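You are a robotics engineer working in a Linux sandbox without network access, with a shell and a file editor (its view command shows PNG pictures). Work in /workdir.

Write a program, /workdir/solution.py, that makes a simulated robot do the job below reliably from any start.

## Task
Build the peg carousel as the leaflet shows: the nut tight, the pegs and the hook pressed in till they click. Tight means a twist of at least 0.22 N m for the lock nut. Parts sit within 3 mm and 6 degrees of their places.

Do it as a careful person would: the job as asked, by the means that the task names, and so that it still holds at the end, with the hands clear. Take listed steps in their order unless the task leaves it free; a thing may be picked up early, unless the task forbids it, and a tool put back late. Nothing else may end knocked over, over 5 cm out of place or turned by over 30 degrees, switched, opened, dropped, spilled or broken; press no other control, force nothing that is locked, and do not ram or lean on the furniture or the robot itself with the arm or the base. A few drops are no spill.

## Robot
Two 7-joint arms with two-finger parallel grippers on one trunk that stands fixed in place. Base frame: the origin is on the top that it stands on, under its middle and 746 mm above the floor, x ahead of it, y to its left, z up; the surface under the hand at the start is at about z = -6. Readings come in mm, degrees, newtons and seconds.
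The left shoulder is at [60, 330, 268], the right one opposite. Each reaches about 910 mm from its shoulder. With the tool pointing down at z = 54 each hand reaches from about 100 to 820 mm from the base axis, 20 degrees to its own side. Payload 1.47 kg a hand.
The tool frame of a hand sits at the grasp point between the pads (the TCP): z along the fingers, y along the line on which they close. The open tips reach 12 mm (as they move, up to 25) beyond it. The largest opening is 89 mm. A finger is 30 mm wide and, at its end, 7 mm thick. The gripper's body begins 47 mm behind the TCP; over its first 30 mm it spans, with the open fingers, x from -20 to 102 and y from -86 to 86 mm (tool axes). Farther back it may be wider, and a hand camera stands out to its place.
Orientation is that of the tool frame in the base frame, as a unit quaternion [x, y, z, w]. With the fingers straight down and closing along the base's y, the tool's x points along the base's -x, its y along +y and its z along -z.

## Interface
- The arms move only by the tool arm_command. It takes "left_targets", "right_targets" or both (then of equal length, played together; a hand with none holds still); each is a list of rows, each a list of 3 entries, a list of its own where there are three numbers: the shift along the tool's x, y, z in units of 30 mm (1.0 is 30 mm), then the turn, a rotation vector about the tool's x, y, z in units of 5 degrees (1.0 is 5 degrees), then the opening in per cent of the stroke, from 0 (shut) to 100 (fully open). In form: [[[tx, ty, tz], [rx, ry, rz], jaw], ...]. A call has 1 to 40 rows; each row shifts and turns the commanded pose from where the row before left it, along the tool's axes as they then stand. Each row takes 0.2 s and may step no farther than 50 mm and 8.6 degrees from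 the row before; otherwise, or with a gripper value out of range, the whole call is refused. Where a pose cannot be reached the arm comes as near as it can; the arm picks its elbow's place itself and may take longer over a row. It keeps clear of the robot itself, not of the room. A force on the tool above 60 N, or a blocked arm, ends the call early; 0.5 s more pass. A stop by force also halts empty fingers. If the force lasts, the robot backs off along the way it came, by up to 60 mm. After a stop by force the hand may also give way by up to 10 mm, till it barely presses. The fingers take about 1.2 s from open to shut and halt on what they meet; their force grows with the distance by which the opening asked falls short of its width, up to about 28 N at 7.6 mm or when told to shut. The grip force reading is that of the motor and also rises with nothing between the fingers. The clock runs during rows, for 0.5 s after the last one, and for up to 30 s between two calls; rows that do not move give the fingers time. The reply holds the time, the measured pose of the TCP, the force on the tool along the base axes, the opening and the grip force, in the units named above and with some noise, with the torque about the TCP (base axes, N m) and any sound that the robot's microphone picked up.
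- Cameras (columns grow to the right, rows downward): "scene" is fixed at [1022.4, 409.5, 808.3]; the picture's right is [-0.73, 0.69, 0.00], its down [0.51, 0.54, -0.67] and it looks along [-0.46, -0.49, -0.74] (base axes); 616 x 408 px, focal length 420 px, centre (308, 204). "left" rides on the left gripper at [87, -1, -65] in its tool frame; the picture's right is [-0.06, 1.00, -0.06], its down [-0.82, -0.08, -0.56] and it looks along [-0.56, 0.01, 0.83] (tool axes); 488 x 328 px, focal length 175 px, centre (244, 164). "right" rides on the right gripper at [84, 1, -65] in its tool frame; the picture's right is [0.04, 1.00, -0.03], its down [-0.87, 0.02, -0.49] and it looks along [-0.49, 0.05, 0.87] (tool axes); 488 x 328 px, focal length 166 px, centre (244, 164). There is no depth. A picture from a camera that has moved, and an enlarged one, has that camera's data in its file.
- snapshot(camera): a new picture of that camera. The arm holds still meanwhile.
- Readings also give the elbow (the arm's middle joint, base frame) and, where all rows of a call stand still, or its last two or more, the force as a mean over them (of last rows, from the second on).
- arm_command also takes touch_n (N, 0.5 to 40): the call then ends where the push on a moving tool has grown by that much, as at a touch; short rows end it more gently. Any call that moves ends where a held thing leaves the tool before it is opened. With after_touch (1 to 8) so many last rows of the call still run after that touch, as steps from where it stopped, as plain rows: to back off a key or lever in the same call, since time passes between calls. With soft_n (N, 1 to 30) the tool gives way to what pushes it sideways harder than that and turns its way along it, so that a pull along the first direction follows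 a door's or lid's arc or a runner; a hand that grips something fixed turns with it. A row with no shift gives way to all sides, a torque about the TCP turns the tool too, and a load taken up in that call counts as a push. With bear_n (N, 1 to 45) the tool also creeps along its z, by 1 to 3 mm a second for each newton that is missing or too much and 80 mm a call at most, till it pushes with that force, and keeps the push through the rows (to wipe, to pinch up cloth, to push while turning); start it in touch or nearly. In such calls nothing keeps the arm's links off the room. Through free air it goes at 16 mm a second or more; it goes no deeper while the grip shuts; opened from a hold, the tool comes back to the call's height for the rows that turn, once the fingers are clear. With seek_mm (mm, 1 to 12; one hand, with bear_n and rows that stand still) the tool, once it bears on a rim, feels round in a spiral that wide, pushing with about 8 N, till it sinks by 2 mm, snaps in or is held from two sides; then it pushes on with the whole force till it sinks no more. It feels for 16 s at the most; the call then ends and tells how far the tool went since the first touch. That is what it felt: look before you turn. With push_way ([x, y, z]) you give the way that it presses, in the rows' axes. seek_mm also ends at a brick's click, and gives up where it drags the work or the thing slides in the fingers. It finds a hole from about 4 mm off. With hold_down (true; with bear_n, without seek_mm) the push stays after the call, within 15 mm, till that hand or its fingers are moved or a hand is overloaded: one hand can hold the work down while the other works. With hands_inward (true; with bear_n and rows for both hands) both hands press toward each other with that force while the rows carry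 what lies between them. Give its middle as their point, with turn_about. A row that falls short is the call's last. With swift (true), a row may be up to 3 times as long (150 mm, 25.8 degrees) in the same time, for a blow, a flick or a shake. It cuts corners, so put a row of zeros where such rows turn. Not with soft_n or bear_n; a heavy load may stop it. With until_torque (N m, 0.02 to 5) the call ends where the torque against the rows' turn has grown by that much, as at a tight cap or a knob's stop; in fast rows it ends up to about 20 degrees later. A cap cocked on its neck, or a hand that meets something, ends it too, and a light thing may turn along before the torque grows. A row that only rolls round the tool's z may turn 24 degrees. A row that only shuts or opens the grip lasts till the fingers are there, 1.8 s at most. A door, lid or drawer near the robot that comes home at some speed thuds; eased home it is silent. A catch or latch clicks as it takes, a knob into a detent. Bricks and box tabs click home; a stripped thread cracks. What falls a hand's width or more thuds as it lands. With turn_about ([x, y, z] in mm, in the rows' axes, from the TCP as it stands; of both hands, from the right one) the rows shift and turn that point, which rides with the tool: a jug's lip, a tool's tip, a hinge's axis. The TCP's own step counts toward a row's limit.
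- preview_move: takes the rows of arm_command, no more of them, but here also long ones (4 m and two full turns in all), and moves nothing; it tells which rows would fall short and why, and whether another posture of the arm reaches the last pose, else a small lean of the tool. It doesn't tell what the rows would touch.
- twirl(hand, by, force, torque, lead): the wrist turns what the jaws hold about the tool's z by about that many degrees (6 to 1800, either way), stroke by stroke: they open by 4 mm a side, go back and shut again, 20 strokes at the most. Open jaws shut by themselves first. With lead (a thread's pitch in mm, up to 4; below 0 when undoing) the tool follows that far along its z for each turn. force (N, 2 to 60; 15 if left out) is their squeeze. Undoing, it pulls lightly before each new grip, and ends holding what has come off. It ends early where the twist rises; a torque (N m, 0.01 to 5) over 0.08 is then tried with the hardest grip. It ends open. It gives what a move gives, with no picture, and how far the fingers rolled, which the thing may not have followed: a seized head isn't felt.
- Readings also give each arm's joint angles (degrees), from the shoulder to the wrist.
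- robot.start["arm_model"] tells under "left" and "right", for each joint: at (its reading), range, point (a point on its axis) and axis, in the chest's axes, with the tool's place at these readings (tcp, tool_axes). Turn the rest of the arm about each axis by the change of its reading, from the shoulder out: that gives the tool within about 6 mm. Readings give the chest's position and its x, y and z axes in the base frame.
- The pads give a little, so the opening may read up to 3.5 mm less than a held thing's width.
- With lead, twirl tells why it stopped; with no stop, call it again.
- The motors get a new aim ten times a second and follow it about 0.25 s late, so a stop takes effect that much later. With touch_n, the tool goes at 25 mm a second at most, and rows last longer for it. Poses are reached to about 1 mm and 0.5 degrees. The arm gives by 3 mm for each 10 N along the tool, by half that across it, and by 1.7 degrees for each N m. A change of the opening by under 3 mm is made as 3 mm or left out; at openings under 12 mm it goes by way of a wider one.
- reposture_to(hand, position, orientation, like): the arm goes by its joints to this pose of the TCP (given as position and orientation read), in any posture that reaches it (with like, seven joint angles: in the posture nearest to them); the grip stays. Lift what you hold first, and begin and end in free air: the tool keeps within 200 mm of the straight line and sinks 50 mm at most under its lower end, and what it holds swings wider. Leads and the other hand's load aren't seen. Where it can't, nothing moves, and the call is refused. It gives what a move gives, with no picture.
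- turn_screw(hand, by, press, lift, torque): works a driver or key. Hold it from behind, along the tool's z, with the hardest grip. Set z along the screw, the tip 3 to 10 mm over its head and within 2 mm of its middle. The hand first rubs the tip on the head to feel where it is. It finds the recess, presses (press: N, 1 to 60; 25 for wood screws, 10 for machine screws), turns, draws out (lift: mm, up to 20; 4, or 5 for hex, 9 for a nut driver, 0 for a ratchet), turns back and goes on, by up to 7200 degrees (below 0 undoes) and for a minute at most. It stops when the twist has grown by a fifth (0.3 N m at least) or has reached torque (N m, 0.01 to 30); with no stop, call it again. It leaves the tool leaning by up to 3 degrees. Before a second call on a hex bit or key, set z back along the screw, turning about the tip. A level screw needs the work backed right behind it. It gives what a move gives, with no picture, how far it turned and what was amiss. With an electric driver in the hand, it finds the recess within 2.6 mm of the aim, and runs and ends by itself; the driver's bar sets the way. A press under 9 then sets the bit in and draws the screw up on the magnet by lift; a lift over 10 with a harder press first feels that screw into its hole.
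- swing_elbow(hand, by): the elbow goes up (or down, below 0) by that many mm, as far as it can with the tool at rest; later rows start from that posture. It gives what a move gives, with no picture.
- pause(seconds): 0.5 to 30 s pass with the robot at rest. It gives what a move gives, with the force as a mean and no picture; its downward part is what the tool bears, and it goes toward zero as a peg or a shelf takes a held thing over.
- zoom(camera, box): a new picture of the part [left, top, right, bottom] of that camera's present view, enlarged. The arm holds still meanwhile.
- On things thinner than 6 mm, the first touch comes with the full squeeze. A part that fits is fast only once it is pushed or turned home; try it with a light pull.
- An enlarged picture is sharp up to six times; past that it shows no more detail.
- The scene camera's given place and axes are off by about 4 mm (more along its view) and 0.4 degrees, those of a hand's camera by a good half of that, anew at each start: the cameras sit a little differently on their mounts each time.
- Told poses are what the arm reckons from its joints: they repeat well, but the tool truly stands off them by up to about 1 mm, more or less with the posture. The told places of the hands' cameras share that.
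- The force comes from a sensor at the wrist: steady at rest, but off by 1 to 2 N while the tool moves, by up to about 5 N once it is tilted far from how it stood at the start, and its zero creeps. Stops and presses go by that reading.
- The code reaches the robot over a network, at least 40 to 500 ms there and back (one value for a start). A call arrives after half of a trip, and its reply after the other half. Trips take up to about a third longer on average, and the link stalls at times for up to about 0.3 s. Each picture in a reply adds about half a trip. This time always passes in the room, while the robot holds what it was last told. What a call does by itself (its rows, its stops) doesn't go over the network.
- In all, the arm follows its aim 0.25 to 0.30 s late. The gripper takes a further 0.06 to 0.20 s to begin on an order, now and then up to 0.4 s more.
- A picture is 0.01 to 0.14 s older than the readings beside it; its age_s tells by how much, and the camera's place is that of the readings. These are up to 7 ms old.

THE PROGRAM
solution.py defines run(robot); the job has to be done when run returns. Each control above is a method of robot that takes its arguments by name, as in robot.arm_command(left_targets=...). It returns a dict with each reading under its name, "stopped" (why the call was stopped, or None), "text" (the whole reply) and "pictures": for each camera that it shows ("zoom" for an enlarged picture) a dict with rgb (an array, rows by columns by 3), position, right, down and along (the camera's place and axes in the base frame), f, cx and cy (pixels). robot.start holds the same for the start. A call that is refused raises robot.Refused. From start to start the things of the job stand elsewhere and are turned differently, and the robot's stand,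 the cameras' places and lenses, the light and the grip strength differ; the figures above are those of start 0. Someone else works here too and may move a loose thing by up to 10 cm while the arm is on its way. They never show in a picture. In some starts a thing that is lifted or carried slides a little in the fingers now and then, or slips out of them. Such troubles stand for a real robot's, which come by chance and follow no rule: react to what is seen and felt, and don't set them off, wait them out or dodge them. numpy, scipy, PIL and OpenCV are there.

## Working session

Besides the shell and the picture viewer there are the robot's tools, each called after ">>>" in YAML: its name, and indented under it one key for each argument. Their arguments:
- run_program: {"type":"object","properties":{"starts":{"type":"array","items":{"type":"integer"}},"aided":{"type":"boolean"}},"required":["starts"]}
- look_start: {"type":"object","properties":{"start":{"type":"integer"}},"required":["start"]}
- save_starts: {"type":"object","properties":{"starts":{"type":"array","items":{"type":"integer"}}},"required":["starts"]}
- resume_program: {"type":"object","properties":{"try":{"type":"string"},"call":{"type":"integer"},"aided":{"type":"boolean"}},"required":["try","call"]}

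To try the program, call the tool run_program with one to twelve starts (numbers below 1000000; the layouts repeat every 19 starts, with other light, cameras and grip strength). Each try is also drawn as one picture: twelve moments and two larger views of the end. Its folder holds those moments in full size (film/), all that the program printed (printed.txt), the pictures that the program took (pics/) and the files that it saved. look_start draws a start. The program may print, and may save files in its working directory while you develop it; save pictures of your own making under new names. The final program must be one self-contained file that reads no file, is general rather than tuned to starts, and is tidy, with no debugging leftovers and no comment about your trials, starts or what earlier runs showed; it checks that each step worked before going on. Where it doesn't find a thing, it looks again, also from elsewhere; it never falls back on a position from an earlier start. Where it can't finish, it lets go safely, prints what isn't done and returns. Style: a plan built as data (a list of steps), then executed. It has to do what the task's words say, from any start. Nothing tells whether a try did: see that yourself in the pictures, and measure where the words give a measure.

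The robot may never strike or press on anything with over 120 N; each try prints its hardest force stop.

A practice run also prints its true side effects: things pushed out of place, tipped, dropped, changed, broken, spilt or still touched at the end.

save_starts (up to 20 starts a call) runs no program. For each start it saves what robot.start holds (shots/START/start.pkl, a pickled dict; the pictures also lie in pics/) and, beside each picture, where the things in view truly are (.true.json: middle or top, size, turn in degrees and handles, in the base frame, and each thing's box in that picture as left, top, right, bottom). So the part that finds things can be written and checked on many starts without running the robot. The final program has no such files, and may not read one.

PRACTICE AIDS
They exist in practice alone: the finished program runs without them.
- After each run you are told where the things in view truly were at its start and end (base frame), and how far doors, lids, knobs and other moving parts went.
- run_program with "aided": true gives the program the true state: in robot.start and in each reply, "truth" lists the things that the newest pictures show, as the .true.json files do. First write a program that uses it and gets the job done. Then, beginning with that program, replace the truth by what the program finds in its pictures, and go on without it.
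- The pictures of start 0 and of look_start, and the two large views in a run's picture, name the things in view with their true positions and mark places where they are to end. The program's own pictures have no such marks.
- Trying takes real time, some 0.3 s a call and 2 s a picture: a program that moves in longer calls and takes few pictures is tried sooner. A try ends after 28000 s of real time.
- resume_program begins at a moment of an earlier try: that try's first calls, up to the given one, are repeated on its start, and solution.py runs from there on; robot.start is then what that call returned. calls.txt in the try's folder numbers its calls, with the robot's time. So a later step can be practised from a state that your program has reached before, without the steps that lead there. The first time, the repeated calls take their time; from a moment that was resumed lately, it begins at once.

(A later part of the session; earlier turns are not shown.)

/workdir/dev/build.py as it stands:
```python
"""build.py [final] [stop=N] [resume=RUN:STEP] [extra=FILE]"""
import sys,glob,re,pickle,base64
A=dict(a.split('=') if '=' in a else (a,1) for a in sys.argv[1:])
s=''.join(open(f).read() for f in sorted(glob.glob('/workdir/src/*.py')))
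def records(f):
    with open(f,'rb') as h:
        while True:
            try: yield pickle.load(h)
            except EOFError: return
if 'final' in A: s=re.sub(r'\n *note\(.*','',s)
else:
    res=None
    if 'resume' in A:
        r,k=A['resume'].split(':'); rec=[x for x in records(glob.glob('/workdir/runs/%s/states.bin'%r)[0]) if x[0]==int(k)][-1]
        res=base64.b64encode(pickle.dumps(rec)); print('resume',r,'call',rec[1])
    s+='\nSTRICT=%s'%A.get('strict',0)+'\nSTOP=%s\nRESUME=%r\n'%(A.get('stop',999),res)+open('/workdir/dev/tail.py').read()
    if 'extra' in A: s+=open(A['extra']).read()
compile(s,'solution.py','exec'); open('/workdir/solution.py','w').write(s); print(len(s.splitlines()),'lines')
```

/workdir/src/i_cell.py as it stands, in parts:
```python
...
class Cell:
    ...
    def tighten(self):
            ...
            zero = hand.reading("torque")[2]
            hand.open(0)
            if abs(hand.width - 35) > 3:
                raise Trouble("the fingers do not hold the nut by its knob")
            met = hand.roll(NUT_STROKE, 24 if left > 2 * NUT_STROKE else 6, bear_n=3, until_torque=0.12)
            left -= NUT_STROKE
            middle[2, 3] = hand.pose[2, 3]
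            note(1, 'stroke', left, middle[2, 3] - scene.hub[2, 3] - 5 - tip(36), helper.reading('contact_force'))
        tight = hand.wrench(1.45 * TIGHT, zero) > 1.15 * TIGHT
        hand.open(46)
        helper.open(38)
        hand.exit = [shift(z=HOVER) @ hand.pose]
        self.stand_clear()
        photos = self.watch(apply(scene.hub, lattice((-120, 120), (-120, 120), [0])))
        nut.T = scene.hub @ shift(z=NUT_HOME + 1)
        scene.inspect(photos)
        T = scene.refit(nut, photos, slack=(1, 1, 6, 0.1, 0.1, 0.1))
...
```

```bash
cd /workdir && cat src/f_hand.py src/j_run.py; grep -E "leant|blocked|TROUBLE" runs/030_*/log.txt | cut -c1-250
```

```text
# ---------------------------------------------------------------- one hand

class Link:
    """The robot, its latest readings and the number of clicks heard so far."""

    def __init__(self, robot):
        self.robot, self.readings, self.clicks = robot, robot.start, 0

    def call(self, name, **arguments):
        try:
            reply = getattr(self.robot, name)(**arguments)
        except self.robot.Refused as reason:
            raise Trouble(f"{name} was refused: {reason}") from None
        if "left_position" in reply:
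            self.readings = reply
        self.clicks += any(sound in str(reply.get("heard")) for sound in ("snap", "click"))
        return reply


class Hand:
    """One arm with its gripper and camera.

    load is the part held, with its pose in the tool's frame; exit lists the poses that lead back to free air.
    aim is the pose that it last set out for; shunned lists the aims that ended in a trouble.
    """

    def __init__(self, link, side):
        self.link, self.side, self.sign = link, side, 1 if side == "left" else -1
        self.chain = Chain(link.readings, side)
        self.shoulder = self.chain.points[0]
        self.first = link.readings["pictures"][side]
        self.mount = inv(self.chain.tool) @ camera_pose(self.first)
        self.arm_error, self.camera_error = np.eye(4), np.eye(4)
        self.white, self.wood = np.full(3, 230.0), None
        self.jaw, self.load, self.exit, self.walls = 100.0, None, [], NOTHING
        self.aim, self.shunned = self.pose, []

    def reading(self, name):
        return np.array(self.link.readings[f"{self.side}_{name}"], float)

    @property
    def pose(self):
        return self.arm_error @ read_pose(self.link.readings, self.side)

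    @property
    def width(self):
        return int(round(float(self.reading("gripper_width"))))

    @property
    def joints(self):
        return np.radians(self.reading("joint angles"))

    @property
    def shape(self):
        return self.shape_at(self.pose, self.joints)

    @property
    def plumb(self):
        """The way to push for a force straight down: under load the arm gives way outward."""
        inward = (self.shoulder - self.pose[:3, 3]) * (1, 1, 0)
        return 0.27 * inward / norm(inward) - (0, 0, 0.96)

    def shape_at(self, tool, joints):
        limbs = (disc(45, 40).at(pose(point)) for point in self.limbs(joints[None])[0])
        return union(union(PALM, fingers(self.width)).at(tool), *limbs)

    def limbs(self, Q):
        """The middles of the balls that fill the arm, for each posture."""
        _, points, axes = self.chain.forward(Q)
        joint, along, far, across, out = LIMBS.T
        return points[:, joint] + self.sign * (out[:, None] * axes[:, across] - far[:, None] * axes[:, along])

    def arm_room(self, obstacles, Q):
        """How near the arm comes to the obstacles. The shoulder's ball cannot dodge them and counts less."""
        limbs = self.limbs(Q)
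        gaps = obstacles.distance(limbs, LIMB + 30) - LIMB
        gaps[:, 0] = 9 + gaps[:, 0] / 5
        return np.minimum(gaps, 2 + (self.walls.distance(limbs, LIMB + 60) - LIMB) / 6).min(1)

    def postures(self, tools, obstacles):
        """A posture for each tool pose, and the room that it leaves round the arm (none where it is out of reach)."""
        tools = np.reshape(tools, (-1, 4, 4))
        best, gaps, tight = np.zeros((len(tools), 7)), np.full(len(tools), -np.inf), np.arange(len(tools))
        for swivel in (0, 0.5, -0.5, 0.9):
            Q, reached = self.chain.solve(tools[tight], swivel)
            found = np.where(reached, self.arm_room(obstacles, Q), -np.inf)
            better = found > gaps[tight] + 1.5
            best[tight[better]], gaps[tight[better]] = Q[better], found[better]
            tight = np.flatnonzero((gaps < 7) & (gaps > -50))
        from_base = norm(tools[:, :2] @ (0, 0, -100, 1) - self.shoulder[:2], axis=1)
        return best, np.minimum(gaps, (from_base - 160) / 5)

    def effort(self, tools, obstacles):
        """A cost of tool poses, for stretched joints and the way there; infinite where the arm cannot be."""
        Q, gaps = self.postures(tools, obstacles)
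        base, elbow, wrist, roll = np.degrees(np.abs(Q[:, [0, 3, 5, 6]])).T
        awkward = np.maximum([(base - 75) / 15, (45 - elbow) / 15, (elbow - 150) / 15, (25 - wrist) / 10, (roll - 135) / 25], 0)
        cost = awkward.sum(0) + 3 * nearness(gaps, 8) + 0.25 * np.abs(Q - self.joints).max(1)
        for aim in self.shunned:
            cost += 3 * (norm((np.reshape(tools, (-1, 4, 4)) - aim) * (200, 200, 200, 1), axis=(1, 2)) < 110)
        return np.where(gaps > 2, cost, np.inf)

    def checked(self, reply, may_stop=False):
        """Whether the call was stopped; a lost part or a stop that was not asked for is a trouble."""
        if self.load and self.width < 3:
            lost, self.load = self.load, None
            raise Trouble(f"the {lost.kind.name} slipped out of the fingers")
        if reply["stopped"] and not may_stop:
            raise Trouble(f"the {self.side} arm was stopped: {reply['stopped']}")
        return bool(reply["stopped"])

    def play(self, steps, **options):
        """Runs steps (shift and turn in the tool's axes)."""
        rows = [[(step[:3] / 30).tolist(), (step[3:] / 5).tolist(), self.jaw] for step in np.array(steps, float)]
        return self.checked(self.link.call("arm_command", **{self.side + "_targets": rows}, **options), bool(options))

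    def move(self, goal, **options):
        """Goes straight to a pose; tells whether a touch ended the move."""
        way = untwist(inv(self.pose) @ goal)
        count = int(max(norm(way[:3]) / 40, norm(way[3:]) / 8)) + 1
        return self.play([np.r_[way[:3] @ twist(way * k / count)[:3, :3], way[3:]] / count for k in range(count)],
                         **options)

    def settle(self, goal, within, **options):
        """Goes to a pose and corrects what the arm lags behind."""
        for count in range(4):
            way = untwist(inv(self.pose) @ goal)
            if max(norm(way[:3]), norm(way[3:])) < within:
                break
            if count > 1 and norm(way[:3]) > 12:
                raise Trouble(f"the {self.side} arm falls short")
            if self.move(goal if norm(way) > 3 else self.pose @ twist(0.7 * way), **options):
                return True
        return False

    def roll(self, angle, pace, **options):
        """Turns about the tool's z, by at most so many degrees a row."""
        count = int(np.ceil(abs(angle) / pace))
        return count > 0 and self.play([(0, 0, 0, 0, 0, angle / count)] * count, **options)

    def wrench(self, torque, zero):
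        """Turns on in small steps till this twist (N m) stays at rest; returns the greatest twist felt."""
        felt = [0]
        while len(felt) < 30 and max(felt) < torque:
            self.roll(1.5, 1.5)
            felt.append(abs(self.reading("torque")[2] - zero))
        note(1, 'wrench', np.array(felt))
        return max(felt)

    def enter(self, way):
        """Feels along a way from free air to a grip."""
        self.settle(way[0], 1.5)
        for here, goal in zip(way, way[1:]):
            self.exit.insert(0, here)
            self.settle(goal, 0.6, touch_n=5)
            if norm(self.pose[:3, 3] - goal[:3, 3]) > 3:
                raise Trouble(f"the {self.side} hand met something on its way")

    def rest_on(self, tool, force):
        """Comes down and shuts the fingers till their tips touch a part; with a force, they then hold it down."""
        self.enter([self.pose, shift(z=2) @ tool])
        self.open(0)
        self.move(shift(z=-4) @ tool, touch_n=3)
        if force:
            self.play(np.zeros((3, 6)), bear_n=force, hold_down=True, push_way=(self.plumb @ tool[:3, :3]).tolist())

    def leave(self):
        """Goes back to free air."""
        while self.exit:
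            goal = self.exit.pop(0)
            sideways = norm((goal - self.pose)[:2, 3]) > 10
            if self.settle(goal, 4, touch_n=7 if sideways else 14) and self.load:
                raise Trouble(f"the {self.load.kind.name} is caught")

    def jump(self, goal, joints, splits=2):
        """Swings to a posture by the joints, in two halves if the robot does not take it as one."""
        half = (self.joints + joints) / 2
        between, told = self.chain.forward(half[None])[0][0], inv(self.arm_error) @ goal
        try:
            reply = self.link.call("reposture_to", hand=self.side, position=told[:3, 3].tolist(),
                                   orientation=Rotation.from_matrix(told[:3, :3]).as_quat().tolist(),
                                   like=np.degrees(joints).tolist())
        except Trouble:
            note(1, 'split', np.degrees(self.joints), np.degrees(joints), self.pose[:3, 3], between[:3, 3], goal[:3, 3])
            if not splits:
                raise
            self.jump(between, half, splits - 1)
            self.jump(goal, joints, splits - 1)
        else:
            self.checked(reply)

    def open(self, width):
        self.load = None
        if abs(self.jaw * STROKE / 100 - width) > 1:
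            self.jaw = float(min(100, 100 * width / STROKE))
            self.play([np.zeros(6)])

    def grasp(self, part, pinch):
        """Shuts the fingers on a part, and checks by their opening that they hold it as meant."""
        self.open(0)
        if not -3.5 <= self.width - pinch.width <= (7 if pinch.is_round and pinch.width < 10 else 2.5):
            found = self.width
            self.open(max(found, pinch.width) + 10)
            raise Trouble(f"the fingers shut to {found} mm on the {part.kind.name}, not {pinch.width} mm")
        self.load = Part(part.kind, squared(inv(self.pose) @ part.T, pinch), pinch)

    def facing(self, point, distance, azimuth, polar, spin=0.0, gaze=20.0):
        """The tool pose whose camera sees a point from that direction, gaze degrees off the tool's z."""
        sight = pose(point) @ turn(z=azimuth) @ turn(y=polar) @ shift(z=distance) @ turn(x=180)
        return sight @ turn(z=spin) @ turn(y=gaze) @ pose(-self.mount[:3, 3])

    def view(self, tool):
        """The camera's whole view at a tool pose, with the fingers in it."""
        return Photo(self.first["rgb"], self.first["f"], (self.first["cx"], self.first["cy"]),
                     tool @ self.mount @ self.camera_error, screens=union(PALM[:1], fingers(self.width)).at(tool))

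    def photograph(self, points, tiles=1, margin=15):
        """An enlarged picture that holds the points, put together from tiles by tiles pictures."""
        view = self.view(self.pose)
        pixels, border = view.project(points), margin * view.scale(points)[:, None]
        pixels = np.clip(np.r_[pixels - border, pixels + border], 0, view.size)
        zoom = min(6.0, tiles * (view.size / (np.ptp(pixels, axis=0) + 1e-6)).min())
        tile = view.size / max(zoom, tiles + 0.02)
        corner = np.clip((pixels.min(0) + pixels.max(0) - tiles * tile) / 2, 0, view.size - tiles * tile - 1e-6)
        f, centre = view.f * view.size[0] / tile[0], (view.centre + 0.5 - corner) * view.size / tile
        pieces = []
        for row, column in product(range(tiles), repeat=2):
            low = corner + tile * (column, row)
            picture = self.link.call("zoom", camera=self.side, box=np.r_[low, low + tile].tolist())["pictures"]["zoom"]
            k = f / picture["f"]
            offset = centre - 0.5 - view.size * (column, row) - k * (np.array([picture["cx"], picture["cy"]]) - 0.5)
            pieces.append(cv2.warpAffine(picture["rgb"], np.c_[k * np.eye(2), offset], view.size.tolist(),
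                                         borderMode=cv2.BORDER_REPLICATE))
        rgb = np.vstack([np.hstack(pieces[k:k + tiles]) for k in range(0, len(pieces), tiles)])
        return Photo(rgb, f, centre, self.arm_error @ camera_pose(picture) @ self.camera_error,
                     self.white, self.wood, view.screens)


# ---------------------------------------------------------------- the plan

Step = namedtuple("Step", "name action arguments", defaults=[()])
SPOKES = (3, 4, 2, 5, 1, 0)
ATTEMPTS = 20


def each_spoke(name, action, kind):
    return [Step(f"{name} {kind.name} {count}", action, (kind, spoke)) for count, spoke in enumerate(SPOKES, 1)]


PLAN = [
    Step("find the hub", Cell.find_hub),
    Step("measure the hub", Cell.calibrate),
    Step("find the parts", Cell.survey, HALVES),
    *each_spoke("set in", Cell.place, ARM),
    Step("free what lies under the rack", Cell.uncover),
    Step("set the lock nut on", Cell.place, (NUT,)),
    Step("tighten the lock nut", Cell.tighten),
    *each_spoke("set in", Cell.place, YELLOW),
    *each_spoke("press in", Cell.press, YELLOW),
    *each_spoke("set in", Cell.place, RED),
    *each_spoke("press in", Cell.press, RED),
    Step("set the hook on", Cell.place, (HOOK,)),
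    Step("press the hook in", Cell.press, (HOOK,)),
    *(Step(f"straighten arm {count}", Cell.straighten, (spoke,)) for count, spoke in enumerate(SPOKES, 1)),
    Step("take the hands away", Cell.stand_clear),
]


def attempt(cell, step):
    """Tries a step till it works; tells whether it did. A measurement with too little in view counts as a trouble."""
    for hand in cell.hands:
        hand.shunned.clear()
    for count in range(ATTEMPTS):
        try:
            if count or step is PLAN[-1]:
                cell.recover()
            step.action(cell, *step.arguments)
            return True
        except (Trouble, ValueError, LookupError, cv2.error) as trouble:
            note(1, '' if isinstance(trouble, Trouble) else 'EXC ' + traceback.format_exc())
            print(f"{step.name}: {trouble}")
    return False


def run(robot):
    cell = Cell(robot)
    for index, step in enumerate(PLAN):
        if not attempt(cell, step):
            if cell.scene:
                attempt(cell, PLAN[-1])
            print("Not done:", ", ".join(step.name for step in PLAN[index:]))
            return
    print("The carousel is built.")
runs/030_start102/log.txt: 990  431   TROUBLE The carousel is built.
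runs/030_start105/log.txt: 698  310   TROUBLE The carousel is built.
runs/030_start107/log.txt: 792  325   TROUBLE The carousel is built.
runs/030_start111/log.txt: 876  338   TROUBLE The carousel is built.
runs/030_start116/log.txt: 830  330   TROUBLE The carousel is built.
```

```bash
cd /workdir && grep "^02" tmp/mock.out | cut -c1-300; cat dev/x_crack.py; cat dev/x_undo.py; grep -hE "wrench|crack|twist" runs/030_*/printed.txt | cut -c1-250 | head -60
```

```text
029_start106 91s 526 arm 1: arm has to be taken anew | free what lies under rack: yellow had to be raked out first | yellow 1: yellow has to be taken anew | red 1: red has to be taken anew
029_start110 71s 445 
029_start111 50s 468 
029_start113 58s 472 yellow 6: a red lay in way of yellow | red 1: red has to be taken anew
029_start114 46s 470 arm 3: arm has to be taken anew | yellow 2: yellow has to be taken anew
029_start116 59s 501 red 1: red has to be taken anew | red 6: a hook lay in way of red | red 6: red has to be taken anew
029_start117 62s 480 red 1: red has to be taken anew | red 6: a hook lay in way of red
029_start118 52s 474 yellow 1: yellow has to be taken anew | red 2: red has to be taken anew

def _wrench(self, torque, zero):
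    felt = []
    for k in range(26):
        self.roll(2, 2); felt.append(self.reading("torque")[2] - zero)
        if self.link.readings.get('heard'): note(0, 'heard', k, self.link.readings['heard'])
    builtins.print(' '.join('%d' % (100 * v) for v in felt))
    return 1
Hand.wrench = _wrench

def _undo(self):
    scene = self.scene
    hand, middle, astride = self.planner.screwing()
    helper = self.planner.other(hand)
    self.make_way(hand)
    self.travel(hand, shift(z=HOVER) @ middle)
    self.travel(helper, astride @ shift(z=-STANDOFF))
    helper.open(38); helper.enter([helper.pose, astride]); helper.open(26.5)
    hand.exit = [hand.pose]; hand.open(46); hand.settle(middle, 1, touch_n=5)
    zero = hand.reading("torque")[2]; hand.open(0); felt=[hand.reading("torque")[2]-zero]
    for k in range(24):
        hand.roll(-1, 1); felt.append(hand.reading("torque")[2]-zero)
    note(0, 'UNDO', np.array(felt))
    hand.open(46); helper.open(38); self.stand_clear()
PLAN[36:] = PLAN[38:44] + [Step('undo test', _undo)] + PLAN[36:38] + PLAN[44:]
```

```bash
cd /workdir && for d in runs/030_*; do echo $d; cat $d/printed.txt | cut -c1-250; done; grep -hE "wrench|UNDO" runs/029_*/log.txt | cut -c1-260
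```

```text
runs/030_start102
4 22 27 30 34 38 43 45 52 52 50 42 40 37 32 28 25 22 20 15 5 8 24 37 45 53
end 990 s 431 calls
runs/030_start105
5 20 24 28 32 42 52 63 61 55 52 48 46 43 40 36 33 28 20 20 40 51 61 61 54 52
end 698 s 310 calls
runs/030_start107
4 19 23 23 26 28 34 36 41 55 50 49 50 56 55 64 66 69 72 71 79 85 94 73 65 65
end 792 s 325 calls
runs/030_start111
-1 16 18 11 10 23 27 31 32 37 43 47 51 55 56 54 50 38 38 36 33 30 27 22 20 11
end 876 s 338 calls
runs/030_start116
6 8 12 16 19 25 30 54 40 43 51 57 62 66 70 73 78 82 79 72 69 67 63 61 57 53
end 830 s 330 calls
1311  527   wrench [0.00 0.11 0.15 0.18 0.20 0.12 0.14 0.18 0.19 0.24 0.27 0.29 0.32]
2889 1222 UNDO [0.00 -0.10 -0.20 -0.35 -0.32 -0.26 -0.24 -0.22 -0.17 -0.16 -0.13 -0.13 -0.10 -0.10 -0.08 -0.08 -0.06 -0.06 -0.06 -0.06 -0.05 -0.05 -0.06 -0.05 -0.05]
1109  450   wrench [0.00 0.00 0.02 0.02 0.11 0.16 0.14 0.06 0.06 0.18 0.23 0.26 0.29 0.32]
2625 1086 UNDO [-0.01 -0.03 -0.04 -0.06 -0.23 -0.36 -0.39 -0.46 -0.47 -0.45 -0.46 -0.45 -0.42 -0.41 -0.39 -0.36 -0.34 -0.31 -0.31 -0.30 -0.24 -0.26 -0.25 -0.21 -0.19]
1278  405   wrench [0.00 0.07 0.13 0.04 0.05 0.10 0.11 0.05 0.10 0.14 0.16 0.19 0.22 0.24 0.29 0.39]
3240 1315 UNDO [0.00 -0.02 -0.10 -0.12 -0.06 -0.06 -0.06 -0.12 -0.18 -0.19 -0.19 -0.19 -0.19 -0.18 -0.15 -0.14 -0.12 -0.13 -0.09 -0.09 -0.07 -0.07 -0.05 -0.04 -0.05]
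1034  318   wrench [0.00 0.11 0.15 0.17 0.20 0.23 0.26 0.19 0.21 0.25 0.30 0.32]
2648  950 UNDO [0.01 -0.02 -0.18 -0.22 -0.21 -0.22 -0.21 -0.22 -0.21 -0.20 -0.13 -0.13 -0.08 -0.09 -0.05 -0.06 -0.06 -0.04 -0.04 -0.03 -0.04 -0.03 -0.04 -0.07 -0.08]
 842  314   wrench [0.00 0.00 0.15 0.20 0.23 0.28 0.33]
2260  943 UNDO [-0.02 -0.09 -0.19 -0.19 -0.19 -0.17 -0.18 -0.16 -0.15 -0.15 -0.13 -0.11 -0.11 -0.10 -0.08 -0.08 -0.07 -0.05 -0.04 -0.02 -0.05 -0.06 -0.05 -0.04 -0.04]
 790  306   wrench [0.00 0.00 0.17 0.18 0.26 0.26 0.31 0.36]
2243 1020 UNDO [-0.02 -0.07 -0.17 -0.18 -0.19 -0.19 -0.21 -0.19 -0.18 -0.17 -0.15 -0.13 -0.11 -0.10 -0.09 -0.08 -0.07 -0.07 -0.06 -0.06 -0.05 -0.05 -0.05 -0.06 -0.06]
 854  362   wrench [0.00 0.11 0.17 0.18 0.23 0.23 0.25 0.29 0.33]
2243 1017 UNDO [0.00 -0.04 -0.13 -0.27 -0.24 -0.22 -0.23 -0.21 -0.22 -0.20 -0.18 -0.15 -0.14 -0.13 -0.11 -0.10 -0.07 -0.06 -0.05 -0.05 -0.05 -0.05 -0.04 -0.04 -0.05]
 874  308   wrench [0.00 0.03 0.15 0.19 0.24 0.27 0.29 0.33]
2520 1017 UNDO [0.00 -0.08 -0.10 -0.12 -0.16 -0.19 -0.21 -0.19 -0.18 -0.16 -0.14 -0.14 -0.12 -0.11 -0.10 -0.09 -0.08 -0.07 -0.07 -0.07 -0.06 -0.06 -0.05 -0.05 -0.05]
 835  305   wrench [0.00 0.02 0.14 0.17 0.19 0.13 0.15 0.18 0.23 0.24 0.30 0.30 0.33]
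2415 1012 UNDO [0.00 -0.08 -0.23 -0.23 -0.21 -0.22 -0.21 -0.16 -0.17 -0.17 -0.16 -0.14 -0.11 -0.09 -0.08 -0.07 -0.06 -0.05 -0.05 -0.05 -0.05 -0.05 -0.05 -0.04 -0.05]
 857  344   wrench [0.00 0.06 0.16 0.18 0.21 0.22 0.24 0.19 0.18 0.26 0.32]
2258 1005 UNDO [-0.02 -0.09 -0.14 -0.21 -0.20 -0.19 -0.18 -0.21 -0.19 -0.18 -0.15 -0.13 -0.11 -0.12 -0.09 -0.07 -0.06 -0.05 -0.05 -0.04 -0.05 -0.06 -0.05 -0.05 -0.03]
```

```bash
cd /workdir && sed -i 's/hand.wrench(1.45 \* TIGHT, zero) > 1.15 \* TIGHT/hand.wrench(1.9 * TIGHT, zero) > 1.4 * TIGHT/' src/i_cell.py && grep -n "wrench" src/i_cell.py && python dev/build.py extra=dev/x_undo.py && tail -30 solution.py | cut -c1-160
```

```text
444:        tight = hand.wrench(1.9 * TIGHT, zero) > 1.4 * TIGHT
2285 lines
    note(1,'==== STEP',i,step.name,'t',cell.link.readings['time'])
    try: ok=_attempt(cell,step)
    except Exception: ok=False; note(1,traceback.format_exc()); builtins.print(i,traceback.format_exc()[-150:])
    if not ok: note(0,'FAILED',i)
    return ok or (i>11 and not STRICT)
_run=run; _Cell=Cell
def run(robot):
    if RESUME:
        _S['first'],_S['calls'],b=pickle.loads(base64.b64decode(RESUME))
        cell=_loads(b,Link(robot))[0]
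        Cell.__init__=lambda self,robot: self.__dict__.update(cell.__dict__)
    try: _run(robot)
    except Exception: note(1,traceback.format_exc()); builtins.print(traceback.format_exc()[-700:])
    builtins.print('end',int(time.time()-_S['t0']),'s',_S['calls'],'calls')

def _undo(self):
    scene = self.scene
    hand, middle, astride = self.planner.screwing()
    helper = self.planner.other(hand)
    self.make_way(hand)
    self.travel(hand, shift(z=HOVER) @ middle)
    self.travel(helper, astride @ shift(z=-STANDOFF))
    helper.open(38); helper.enter([helper.pose, astride]); helper.open(26.5)
    hand.exit = [hand.pose]; hand.open(46); hand.settle(middle, 1, touch_n=5)
    zero = hand.reading("torque")[2]; hand.open(0); felt=[hand.reading("torque")[2]-zero]
    for k in range(24):
        hand.roll(-1, 1); felt.append(hand.reading("torque")[2]-zero)
    note(0, 'UNDO', np.array(felt))
    hand.open(46); helper.open(38); self.stand_clear()
PLAN[36:] = PLAN[38:44] + [Step('undo test', _undo)] + PLAN[36:38] + PLAN[44:]
```

>>> run_program:
  starts: [129,130,131,132,133,134,135,136,137,138]
  aided: true

```text
start 129: the program ran to its end; ended at 1958 s after 1134 calls; force stops 0; side effects: none; picture: runs/031_start129/film.png
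truly, at the start (base frame, mm): carousel arm middle [676.0, -147.0, 21.0], turned -92.0 degrees; carousel arm middle [609.0, -140.0, 22.0], turned 118.0 degrees; carousel arm middle [647.0, -37.0, 8.0], turned 42.0 degrees; carousel arm middle [540.0, -177.0, 22.0], turned 105.0 degrees; carousel arm middle [485.0, -171.0, 21.0], turned 92.0 degrees; carousel arm middle [459.0, -236.0, 22.0], turned 107.0 degrees; hanging peg middle [344.0, 233.0, 47.0], turned -22.0 degrees; hanging peg middle [376.0, 291.0, 47.0], turned -52.0 degrees; hanging peg middle [363.0, 338.0, 47.0], turned -31.0 degrees; hanging peg middle [433.0, 257.0, 47.0], turned 111.0 degrees; hanging peg middle [477.0, 269.0, 47.0], turned 106.0 degrees; hanging peg middle [548.0, 295.0, 15.0], turned -114.0 degrees; hanging peg middle [319.0, 326.0, 47.0], turned -114.0 degrees; hanging peg middle [332.0, 279.0, 47.0], turned -120.0 degrees; hanging peg middle [388.0, 245.0, 47.0], turned 85.0 degrees; hanging peg middle [529.0, 252.0, 15.0], turned 161.0 degrees
truly, at the end (base frame, mm): carousel arm middle [427.0, 85.0, 64.0], turned 166.0 degrees; carousel arm middle [566.0, 44.0, 64.0], turned -18.0 degrees; carousel arm middle [481.0, 137.0, 64.0], turned 103.0 degrees; carousel arm middle [511.0, -5.0, 64.0], turned -79.0 degrees; carousel arm middle [551.0, 115.0, 64.0], turned 42.0 degrees; carousel arm middle [445.0, 16.0, 64.0], turned -135.0 degrees; hanging peg middle [447.0, 18.0, 55.0], turned -24.0 degrees; hanging peg middle [429.0, 84.0, 55.0], turned -51.0 degrees; hanging peg middle [481.0, 135.0, 55.0], turned -63.0 degrees; hanging peg middle [549.0, 113.0, 55.0], turned 66.0 degrees; hanging peg middle [564.0, 45.0, 55.0], turned 86.0 degrees; hanging peg middle [511.0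, -2.0, 55.0], turned -154.0 degrees; hanging peg middle [385.0, 95.0, 54.0], turned -174.0 degrees; hanging peg middle [583.0, 144.0, 54.0], turned 177.0 degrees; hanging peg middle [471.0, 180.0, 54.0], turned 100.0 degrees; hanging peg middle [519.0, -47.0, 54.0], turned -162.0 degrees
UNDO [0.00 -0.03 -0.06 -0.15 -0.16 -0.17 -0.24 -0.27 -0.23 -0.24 -0.21 -0.18 -0.16 -0.15 -0.12 -0.10 -0.09 -0.08 -0.08 -0.06 -0.06 -0.05 -0.05 -0.04 -
end 2798 s 1134 calls

start 130: the program ran to its end; ended at 1771 s after 1016 calls; force stops 0; side effects: none; picture: runs/031_start130/film.png
truly, at the start (base frame, mm): carousel arm middle [550.0, -342.0, 22.0], turned 85.0 degrees; carousel arm middle [508.0, -338.0, 22.0], turned 85.0 degrees; carousel arm middle [466.0, -334.0, 22.0], turned 85.0 degrees; carousel arm middle [512.0, -460.0, 7.0], turned 12.0 degrees; carousel arm middle [400.0, -221.0, 12.0], turned -32.0 degrees; carousel arm middle [341.0, -322.0, 22.0], turned 85.0 degrees; hanging peg middle [388.0, 170.0, 46.0], turned -78.0 degrees; hanging peg middle [484.0, 209.0, 46.0], turned 121.0 degrees; hanging peg middle [429.0, 118.0, 46.0], turned 87.0 degrees; hanging peg middle [479.0, 161.0, 46.0], turned 169.0 degrees; hanging peg middle [600.0, 110.0, 15.0], turned -118.0 degrees; hanging peg middle [623.0, 177.0, 15.0], turned 98.0 degrees; hanging peg middle [392.0, 218.0, 46.0], turned -179.0 degrees; hanging peg middle [526.0, 63.0, 15.0], turned -9.0 degrees; hanging peg middle [438.0, 213.0, 46.0], turned 157.0 degrees; hanging peg middle [434.0, 166.0, 46.0], turned 168.0 degrees
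truly, at the end (base frame, mm): carousel arm middle [459.0, -159.0, 63.0], turned -99.0 degrees; carousel arm middle [526.0, -133.0, 63.0], turned -39.0 degrees; carousel arm middle [402.0, -114.0, 63.0], turned -158.0 degrees; carousel arm middle [480.0, -15.0, 63.0], turned 82.0 degrees; carousel arm middle [412.0, -42.0, 63.0], turned 142.0 degrees; carousel arm middle [537.0, -61.0, 63.0], turned 21.0 degrees; hanging peg middle [405.0, -113.0, 54.0], turned -142.0 degrees; hanging peg middle [414.0, -44.0, 54.0], turned 117.0 degrees; hanging peg middle [479.0, -18.0, 54.0], turned 100.0 degrees; hanging peg middle [535.0, -62.0, 54.0], turned 137.0 degrees; hanging peg middle [459.0, -157.0, 54.0], turned -167.0 degrees; hanging peg middle [524.0, -131.0, 54.0], turned 63.0 degrees; hanging peg middle [362.0, -131.0, 54.0], turned 102.0 degrees; hanging peg middle [452.0, -202.0, 54.0], turned -25.0 degrees; hanging peg middle [485.0, 28.0, 54.0], turned 110.0 degrees; hanging peg middle [378.0, -15.0, 54.0], turned 149.0 degrees
UNDO [0.00 -0.11 -0.26 -0.33 -0.40 -0.34 -0.33 -0.34 -0.30 -0.30 -0.25 -0.25 -0.29 -0.27 -0.25 -0.21 -0.19 -0.17 -0.15 -0.11 -0.09 -0.11 -0.11 -0.09 -
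end 2439 s 1016 calls

start 131: the program ran to its end; ended at 1931 s after 1201 calls; force stops 0; side effects: none; picture: runs/031_start131/film.png
truly, at the start (base frame, mm): carousel arm middle [610.0, -273.0, 21.0], turned 88.0 degrees; carousel arm middle [568.0, -271.0, 21.0], turned 88.0 degrees; carousel arm middle [494.0, -203.0, 16.0], turned 98.0 degrees; carousel arm middle [634.0, -163.0, 6.0], turned 28.0 degrees; carousel arm middle [439.0, -257.0, 20.0], turned 139.0 degrees; carousel arm middle [391.0, -320.0, 21.0], turned 77.0 degrees; hanging peg middle [466.0, 180.0, 45.0], turned 58.0 degrees; hanging peg middle [565.0, 222.0, 14.0], turned -73.0 degrees; hanging peg middle [516.0, 274.0, 45.0], turned 19.0 degrees; hanging peg middle [514.0, 226.0, 45.0], turned -4.0 degrees; hanging peg middle [424.0, 277.0, 45.0], turned 10.0 degrees; hanging peg middle [600.0, 175.0, 14.0], turned -120.0 degrees; hanging peg middle [562.0, 272.0, 45.0], turned -133.0 degrees; hanging peg middle [420.0, 181.0, 45.0], turned -84.0 degrees; hanging peg middle [396.0, 147.0, 14.0], turned -75.0 degrees; hanging peg middle [422.0, 229.0, 45.0], turned -1.0 degrees
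truly, at the end (base frame, mm): carousel arm middle [511.0, -95.0, 63.0], turned -96.0 degrees; carousel arm middle [578.0, -61.0, 63.0], turned -32.0 degrees; carousel arm middle [455.0, 16.0, 63.0], turned 148.0 degrees; carousel arm middle [581.0, 12.0, 63.0], turned 28.0 degrees; carousel arm middle [452.0, -57.0, 63.0], turned -152.0 degrees; carousel arm middle [519.0, 51.0, 63.0], turned 88.0 degrees; hanging peg middle [457.0, 15.0, 53.0], turned 58.0 degrees; hanging peg middle [519.0, 48.0, 53.0], turned 6.0 degrees; hanging peg middle [578.0, 11.0, 54.0], turned 34.0 degrees; hanging peg middle [455.0, -56.0, 53.0], turned -63.0 degrees; hanging peg middle [576.0, -59.0, 53.0], turned 9.0 degrees; hanging peg middle [511.0, -92.0, 53.0], turned -86.0 degrees; hanging peg middle [414.0, -77.0, 53.0], turned -132.0 degrees; hanging peg middle [619.0, 33.0, 53.0], turned -115.0 degrees; hanging peg middle [615.0, -84.0, 53.0], turned 92.0 degrees; hanging peg middle [418.0, 39.0, 53.0], turned -31.0 degrees
UNDO [0.00 -0.08 -0.15 -0.14 -0.12 -0.13 -0.13 -0.16 -0.23 -0.20 -0.20 -0.23 -0.26 -0.27 -0.26 -0.25 -0.21 -0.21 -0.18 -0.17 -0.16 -0.13 -0.11 -0.10 -
end 3040 s 1201 calls

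start 132: the program ran to its end; ended at 1702 s after 1067 calls; force stops 0; side effects: none; picture: runs/031_start132/film.png
truly, at the start (base frame, mm): carousel arm middle [649.0, -289.0, 26.0], turned 91.0 degrees; carousel arm middle [675.0, -139.0, 10.0], turned -165.0 degrees; carousel arm middle [578.0, -239.0, 26.0], turned -114.0 degrees; carousel arm middle [469.0, -195.0, 16.0], turned 170.0 degrees; carousel arm middle [481.0, -293.0, 26.0], turned 91.0 degrees; carousel arm middle [439.0, -294.0, 26.0], turned 91.0 degrees; hanging peg middle [430.0, 201.0, 50.0], turned 24.0 degrees; hanging peg middle [475.0, 249.0, 50.0], turned -62.0 degrees; hanging peg middle [521.0, 250.0, 50.0], turned -170.0 degrees; hanging peg middle [522.0, 154.0, 50.0], turned 0.0 degrees; hanging peg middle [567.0, 251.0, 50.0], turned -145.0 degrees; hanging peg middle [604.0, 217.0, 19.0], turned 124.0 degrees; hanging peg middle [477.0, 153.0, 50.0], turned 25.0 degrees; hanging peg middle [600.0, 252.0, 19.0], turned -108.0 degrees; hanging peg middle [365.0, 124.0, 7.0], turned -2.0 degrees; hanging peg middle [429.0, 249.0, 50.0], turned 22.0 degrees
truly, at the end (base frame, mm): carousel arm middle [541.0, -118.0, 68.0], turned -91.0 degrees; carousel arm middle [536.0, 27.0, 68.0], turned 93.0 degrees; carousel arm middle [475.0, -12.0, 68.0], turned 153.0 degrees; carousel arm middle [601.0, -6.0, 68.0], turned 33.0 degrees; carousel arm middle [605.0, -78.0, 68.0], turned -27.0 degrees; carousel arm middle [479.0, -85.0, 68.0], turned -147.0 degrees; hanging peg middle [602.0, -77.0, 58.0], turned -35.0 degrees; hanging peg middle [478.0, -14.0, 58.0], turned -106.0 degrees; hanging peg middle [599.0, -7.0, 58.0], turned 134.0 degrees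; hanging peg middle [481.0, -84.0, 59.0], turned -27.0 degrees; hanging peg middle [541.0, -115.0, 58.0], turned -163.0 degrees; hanging peg middle [536.0, 24.0, 58.0], turned 177.0 degrees; hanging peg middle [534.0, 70.0, 58.0], turned 11.0 degrees; hanging peg middle [643.0, -98.0, 58.0], turned 98.0 degrees; hanging peg middle [443.0, -109.0, 58.0], turned 119.0 degrees; hanging peg middle [637.0, 18.0, 58.0], turned 84.0 degrees
UNDO [-0.03 -0.04 -0.13 -0.17 -0.20 -0.19 -0.22 -0.27 -0.27 -0.24 -0.24 -0.25 -0.21 -0.21 -0.19 -0.19 -0.17 -0.16 -0.15 -0.13 -0.13 -0.11 -0.10 -0.10 
end 2650 s 1067 calls

start 133: the program ran to its end; ended at 1577 s after 1051 calls; force stops 0; side effects: none; picture: runs/031_start133/film.png
truly, at the start (base frame, mm): carousel arm middle [629.0, -293.0, 20.0], turned 86.0 degrees; carousel arm middle [657.0, -102.0, 11.0], turned 84.0 degrees; carousel arm middle [572.0, -192.0, 19.0], turned -118.0 degrees; carousel arm middle [503.0, -284.0, 20.0], turned 86.0 degrees; carousel arm middle [373.0, -362.0, -1.0], turned 142.0 degrees; carousel arm middle [535.0, -404.0, 6.0], turned -13.0 degrees; hanging peg middle [704.0, 224.0, 8.0], turned 49.0 degrees; hanging peg middle [548.0, 208.0, 45.0], turned 79.0 degrees; hanging peg middle [635.0, 236.0, 14.0], turned -80.0 degrees; hanging peg middle [552.0, 256.0, 45.0], turned 139.0 degrees; hanging peg middle [598.0, 253.0, 45.0], turned 70.0 degrees; hanging peg middle [503.0, 212.0, 45.0], turned 83.0 degrees; hanging peg middle [506.0, 260.0, 45.0], turned -81.0 degrees; hanging peg middle [453.0, 167.0, 45.0], turned 89.0 degrees; hanging peg middle [594.0, 205.0, 45.0], turned 45.0 degrees; hanging peg middle [545.0, 161.0, 45.0], turned -171.0 degrees
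truly, at the end (base frame, mm): carousel arm middle [538.0, -112.0, 62.0], turned -95.0 degrees; carousel arm middle [482.0, -1.0, 62.0], turned 149.0 degrees; carousel arm middle [479.0, -74.0, 62.0], turned -151.0 degrees; carousel arm middle [606.0, -77.0, 62.0], turned -31.0 degrees; carousel arm middle [607.0, -5.0, 62.0], turned 29.0 degrees; carousel arm middle [546.0, 33.0, 62.0], turned 87.0 degrees; hanging peg middle [538.0, -109.0, 53.0], turned -101.0 degrees; hanging peg middle [605.0, -6.0, 53.0], turned 68.0 degrees; hanging peg middle [603.0, -76.0, 53.0], turned -126.0 degrees; hanging peg middle [484.0, -3.0, 53.0], turned 97.0 degrees; hanging peg middle [482.0, -73.0, 53.0], turned 72.0 degrees; hanging peg middle [546.0, 31.0, 53.0], turned 70.0 degrees; hanging peg middle [548.0, 77.0, 53.0], turned -78.0 degrees; hanging peg middle [441.0, -95.0, 53.0], turned 45.0 degrees; hanging peg middle [643.0, -100.0, 53.0], turned -5.0 degrees; hanging peg middle [445.0, 21.0, 53.0], turned 162.0 degrees
UNDO [-0.01 -0.05 -0.07 -0.09 -0.16 -0.34 -0.36 -0.35 -0.32 -0.31 -0.28 -0.26 -0.32 -0.40 -0.46 -0.52 -0.53 -0.52 -0.52 -0.48 -0.49 -0.47 -0.41 -0.44 
end 2375 s 1051 calls

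start 134: the program ran to its end; ended at 2227 s after 1141 calls; force stops 0; side effects: none; picture: runs/031_start134/film.png
truly, at the start (base frame, mm): carousel arm middle [586.0, -306.0, 19.0], turned 86.0 degrees; carousel arm middle [686.0, -115.0, 1.0], turned 109.0 degrees; carousel arm middle [544.0, -245.0, 17.0], turned 81.0 degrees; carousel arm middle [503.0, -238.0, 17.0], turned 81.0 degrees; carousel arm middle [555.0, -136.0, 7.0], turned 16.0 degrees; carousel arm middle [420.0, -225.0, 17.0], turned 81.0 degrees; hanging peg middle [628.0, 193.0, 41.0], turned 174.0 degrees; hanging peg middle [553.0, 303.0, 41.0], turned 66.0 degrees; hanging peg middle [492.0, 216.0, 41.0], turned -50.0 degrees; hanging peg middle [669.0, 217.0, 10.0], turned 2.0 degrees; hanging peg middle [771.0, 280.0, -2.0], turned 179.0 degrees; hanging peg middle [499.0, 168.0, 10.0], turned 177.0 degrees; hanging peg middle [467.0, 315.0, 5.0], turned -176.0 degrees; hanging peg middle [538.0, 208.0, 41.0], turned 22.0 degrees; hanging peg middle [695.0, 273.0, 10.0], turned 83.0 degrees; hanging peg middle [598.0, 296.0, 41.0], turned -159.0 degrees
truly, at the end (base frame, mm): carousel arm middle [508.0, 47.0, 59.0], turned 141.0 degrees; carousel arm middle [632.0, 26.0, 59.0], turned 20.0 degrees; carousel arm middle [549.0, -71.0, 59.0], turned -103.0 degrees; carousel arm middle [621.0, -45.0, 59.0], turned -39.0 degrees; carousel arm middle [576.0, 72.0, 59.0], turned 80.0 degrees; carousel arm middle [496.0, -25.0, 59.0], turned -160.0 degrees; hanging peg middle [499.0, -24.0, 49.0], turned 160.0 degrees; hanging peg middle [510.0, 45.0, 49.0], turned 52.0 degrees; hanging peg middle [630.0, 25.0, 49.0], turned -4.0 degrees; hanging peg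 middle [576.0, 70.0, 49.0], turned -7.0 degrees; hanging peg middle [550.0, -68.0, 49.0], turned 81.0 degrees; hanging peg middle [618.0, -43.0, 49.0], turned -114.0 degrees; hanging peg middle [540.0, -113.0, 49.0], turned -81.0 degrees; hanging peg middle [583.0, 115.0, 49.0], turned 7.0 degrees; hanging peg middle [654.0, -72.0, 49.0], turned -86.0 degrees; hanging peg middle [474.0, 74.0, 49.0], turned -159.0 degrees
UNDO [-0.01 -0.01 -0.14 -0.16 -0.17 -0.16 -0.16 -0.17 -0.17 -0.15 -0.15 -0.14 -0.12 -0.11 -0.10 -0.08 -0.08 -0.07 -0.07 -0.05 -0.06 -0.05 -0.06 -0.06 
end 3093 s 1141 calls

start 135: the program ran to its end; ended at 1781 s after 1080 calls; force stops 0; side effects: none; picture: runs/031_start135/film.png
truly, at the start (base frame, mm): carousel arm middle [563.0, -134.0, 25.0], turned -98.0 degrees; carousel arm middle [516.0, -100.0, 25.0], turned 77.0 degrees; carousel arm middle [475.0, -91.0, 25.0], turned 77.0 degrees; carousel arm middle [457.0, 9.0, 16.0], turned -20.0 degrees; carousel arm middle [393.0, -72.0, 25.0], turned 77.0 degrees; carousel arm middle [352.0, -63.0, 25.0], turned 77.0 degrees; hanging peg middle [552.0, 398.0, 50.0], turned 172.0 degrees; hanging peg middle [518.0, 455.0, 50.0], turned -153.0 degrees; hanging peg middle [452.0, 372.0, 50.0], turned 109.0 degrees; hanging peg middle [542.0, 351.0, 50.0], turned -13.0 degrees; hanging peg middle [608.0, 435.0, 50.0], turned 1.0 degrees; hanging peg middle [644.0, 336.0, 19.0], turned -134.0 degrees; hanging peg middle [449.0, 493.0, 18.0], turned 77.0 degrees; hanging peg middle [587.0, 341.0, 50.0], turned -106.0 degrees; hanging peg middle [635.0, 406.0, 19.0], turned -151.0 degrees; hanging peg middle [593.0, 308.0, 19.0], turned 163.0 degrees
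truly, at the end (base frame, mm): carousel arm middle [455.0, 202.0, 67.0], turned 139.0 degrees; carousel arm middle [492.0, 84.0, 67.0], turned -105.0 degrees; carousel arm middle [565.0, 106.0, 67.0], turned -41.0 degrees; carousel arm middle [524.0, 226.0, 67.0], turned 78.0 degrees; carousel arm middle [441.0, 131.0, 67.0], turned -162.0 degrees; carousel arm middle [579.0, 177.0, 67.0], turned 18.0 degrees; hanging peg middle [457.0, 200.0, 58.0], turned 144.0 degrees; hanging peg middle [524.0, 223.0, 58.0], turned -148.0 degrees; hanging peg middle [443.0, 132.0, 58.0], turned 95.0 degrees; hanging peg middle [576.0, 176.0, 58.0], turned -13.0 degrees; hanging peg middle [562.0, 108.0, 58.0], turned -13.0 degrees; hanging peg middle [493.0, 86.0, 58.0], turned -7.0 degrees; hanging peg middle [481.0, 42.0, 58.0], turned 136.0 degrees; hanging peg middle [400.0, 118.0, 58.0], turned -165.0 degrees; hanging peg middle [533.0, 268.0, 58.0], turned 86.0 degrees; hanging peg middle [597.0, 77.0, 58.0], turned 143.0 degrees
UNDO [-0.01 -0.03 -0.14 -0.16 -0.15 -0.17 -0.21 -0.27 -0.25 -0.24 -0.30 -0.36 -0.44 -0.49 -0.54 -0.57 -0.14 -0.14 -0.12 -0.10 -0.10 -0.08 -0.08 -0.08 
end 2610 s 1080 calls

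start 136: the program ran to its end; ended at 1817 s after 1177 calls; force stops 0; side effects: none; picture: runs/031_start136/film.png
truly, at the start (base frame, mm): carousel arm middle [637.0, -277.0, 20.0], turned 98.0 degrees; carousel arm middle [563.0, -226.0, 19.0], turned -98.0 degrees; carousel arm middle [459.0, -207.0, 10.0], turned 175.0 degrees; carousel arm middle [512.0, -294.0, 20.0], turned 98.0 degrees; carousel arm middle [470.0, -299.0, 20.0], turned 98.0 degrees; carousel arm middle [454.0, -392.0, 5.0], turned -164.0 degrees; hanging peg middle [506.0, 156.0, 44.0], turned -70.0 degrees; hanging peg middle [651.0, 176.0, 1.0], turned -91.0 degrees; hanging peg middle [369.0, 137.0, 44.0], turned -157.0 degrees; hanging peg middle [460.0, 150.0, 44.0], turned 146.0 degrees; hanging peg middle [522.0, 259.0, 13.0], turned -89.0 degrees; hanging peg middle [553.0, 170.0, 13.0], turned -132.0 degrees; hanging peg middle [526.0, 210.0, 13.0], turned 178.0 degrees; hanging peg middle [362.0, 185.0, 44.0], turned 167.0 degrees; hanging peg middle [456.0, 101.0, 13.0], turned -2.0 degrees; hanging peg middle [447.0, 245.0, 44.0], turned -32.0 degrees
truly, at the end (base frame, mm): carousel arm middle [507.0, -119.0, 62.0], turned -85.0 degrees; carousel arm middle [489.0, 25.0, 62.0], turned 99.0 degrees; carousel arm middle [557.0, -1.0, 62.0], turned 39.0 degrees; carousel arm middle [568.0, -73.0, 62.0], turned -21.0 degrees; carousel arm middle [443.0, -93.0, 62.0], turned -141.0 degrees; carousel arm middle [432.0, -21.0, 62.0], turned 159.0 degrees; hanging peg middle [554.0, -3.0, 52.0], turned -108.0 degrees; hanging peg middle [565.0, -72.0, 52.0], turned 43.0 degrees; hanging peg middle [435.0, -22.0, 52.0], turned -141.0 degrees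; hanging peg middle [489.0, 22.0, 52.0], turned 147.0 degrees; hanging peg middle [445.0, -91.0, 52.0], turned -127.0 degrees; hanging peg middle [507.0, -117.0, 52.0], turned 14.0 degrees; hanging peg middle [482.0, 68.0, 52.0], turned 1.0 degrees; hanging peg middle [608.0, -89.0, 52.0], turned 48.0 degrees; hanging peg middle [511.0, -162.0, 52.0], turned -75.0 degrees; hanging peg middle [590.0, 26.0, 52.0], turned -16.0 degrees
UNDO [-0.03 -0.07 -0.19 -0.21 -0.21 -0.33 -0.36 -0.36 -0.37 -0.38 -0.42 -0.41 -0.38 -0.35 -0.33 -0.30 -0.31 -0.24 -0.24 -0.21 -0.22 -0.19 -0.20 -0.16 
end 2700 s 1177 calls

start 137: the program ran to its end; ended at 1579 s after 1051 calls; force stops 0; side effects: none; picture: runs/031_start137/film.png
truly, at the start (base frame, mm): carousel arm middle [645.0, -308.0, 17.0], turned -99.0 degrees; carousel arm middle [583.0, -292.0, 18.0], turned 96.0 degrees; carousel arm middle [541.0, -297.0, 18.0], turned 96.0 degrees; carousel arm middle [623.0, -115.0, 8.0], turned 100.0 degrees; carousel arm middle [459.0, -205.0, 8.0], turned -174.0 degrees; carousel arm middle [416.0, -311.0, 18.0], turned 96.0 degrees; hanging peg middle [406.0, 185.0, 42.0], turned -147.0 degrees; hanging peg middle [590.0, 191.0, 11.0], turned -98.0 degrees; hanging peg middle [412.0, 138.0, 42.0], turned 155.0 degrees; hanging peg middle [503.0, 148.0, 42.0], turned 47.0 degrees; hanging peg middle [539.0, 194.0, 11.0], turned -154.0 degrees; hanging peg middle [498.0, 196.0, 42.0], turned 71.0 degrees; hanging peg middle [576.0, 152.0, 11.0], turned -81.0 degrees; hanging peg middle [402.0, 91.0, 11.0], turned -169.0 degrees; hanging peg middle [361.0, 180.0, 42.0], turned -110.0 degrees; hanging peg middle [447.0, 238.0, 42.0], turned -34.0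 degrees
truly, at the end (base frame, mm): carousel arm middle [483.0, 17.0, 60.0], turned 98.0 degrees; carousel arm middle [499.0, -127.0, 60.0], turned -86.0 degrees; carousel arm middle [560.0, -83.0, 60.0], turned -23.0 degrees; carousel arm middle [425.0, -27.0, 60.0], turned 158.0 degrees; carousel arm middle [550.0, -10.0, 60.0], turned 37.0 degrees; carousel arm middle [435.0, -99.0, 60.0], turned -142.0 degrees; hanging peg middle [483.0, 15.0, 50.0], turned -162.0 degrees; hanging peg middle [557.0, -82.0, 50.0], turned -94.0 degrees; hanging peg middle [428.0, -28.0, 50.0], turned 141.0 degrees; hanging peg middle [437.0, -98.0, 50.0], turned 20.0 degrees; hanging peg middle [499.0, -124.0, 50.0], turned 108.0 degrees; hanging peg middle [548.0, -12.0, 50.0], turned 71.0 degrees; hanging peg middle [502.0, -170.0, 50.0], turned 11.0 degrees; hanging peg middle [600.0, -99.0, 50.0], turned -148.0 degrees; hanging peg middle [401.0, -126.0, 50.0], turned -125.0 degrees; hanging peg middle [477.0, 60.0, 50.0], turned -47.0 degrees
UNDO [0.00 -0.03 -0.12 -0.12 -0.13 -0.14 -0.27 -0.27 -0.25 -0.25 -0.20 -0.22 -0.19 -0.18 -0.16 -0.13 -0.12 -0.12 -0.10 -0.09 -0.08 -0.08 -0.07 -0.06 -
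end 2335 s 1051 calls

start 138: the program ran to its end; ended at 2017 s after 1072 calls; force stops 0; side effects: none; picture: runs/031_start138/film.png
truly, at the start (base frame, mm): carousel arm middle [640.0, -295.0, 19.0], turned 94.0 degrees; carousel arm middle [598.0, -298.0, 19.0], turned 94.0 degrees; carousel arm middle [511.0, -304.0, 9.0], turned 157.0 degrees; carousel arm middle [687.0, -383.0, -3.0], turned 18.0 degrees; carousel arm middle [617.0, -189.0, 9.0], turned -150.0 degrees; carousel arm middle [386.0, -350.0, 4.0], turned 95.0 degrees; hanging peg middle [400.0, 185.0, 43.0], turned 54.0 degrees; hanging peg middle [443.0, 236.0, 43.0], turned -131.0 degrees; hanging peg middle [569.0, 241.0, 12.0], turned 30.0 degrees; hanging peg middle [495.0, 143.0, 43.0], turned -111.0 degrees; hanging peg middle [397.0, 233.0, 43.0], turned 5.0 degrees; hanging peg middle [541.0, 146.0, 43.0], turned -20.0 degrees; hanging peg middle [534.0, 241.0, 43.0], turned -66.0 degrees; hanging peg middle [403.0, 137.0, 43.0], turned 174.0 degrees; hanging peg middle [538.0, 194.0, 43.0], turned 12.0 degrees; hanging peg middle [574.0, 181.0, 12.0], turned -168.0 degrees
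truly, at the end (base frame, mm): carousel arm middle [526.0, -129.0, 60.0], turned -87.0 degrees; carousel arm middle [587.0, -85.0, 60.0], turned -23.0 degrees; carousel arm middle [578.0, -13.0, 60.0], turned 37.0 degrees; carousel arm middle [453.0, -28.0, 60.0], turned 157.0 degrees; carousel arm middle [462.0, -100.0, 60.0], turned -143.0 degrees; carousel arm middle [512.0, 16.0, 60.0], turned 96.0 degrees; hanging peg middle [585.0, -84.0, 51.0], turned 41.0 degrees; hanging peg middle [456.0, -29.0, 51.0], turned -170.0 degrees; hanging peg middle [512.0, 13.0, 51.0], turned -67.0 degrees; hanging peg middle [576.0, -15.0, 51.0], turned -154.0 degrees; hanging peg middle [464.0, -99.0, 51.0], turned -65.0 degrees; hanging peg middle [525.0, -126.0, 51.0], turned -36.0 degrees; hanging peg middle [613.0, 13.0, 51.0], turned -124.0 degrees; hanging peg middle [413.0, -11.0, 51.0], turned 162.0 degrees; hanging peg middle [427.0, -126.0, 51.0], turned 0.0 degrees; hanging peg middle [627.0, -102.0, 51.0], turned 133.0 degrees
UNDO [0.01 -0.07 -0.16 -0.17 -0.15 -0.22 -0.23 -0.25 -0.20 -0.20 -0.18 -0.17 -0.14 -0.12 -0.10 -0.10 -0.09 -0.08 -0.08 -0.08 -0.07 -0.07 -0.07 -0.07 -
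end 2728 s 1072 calls
```

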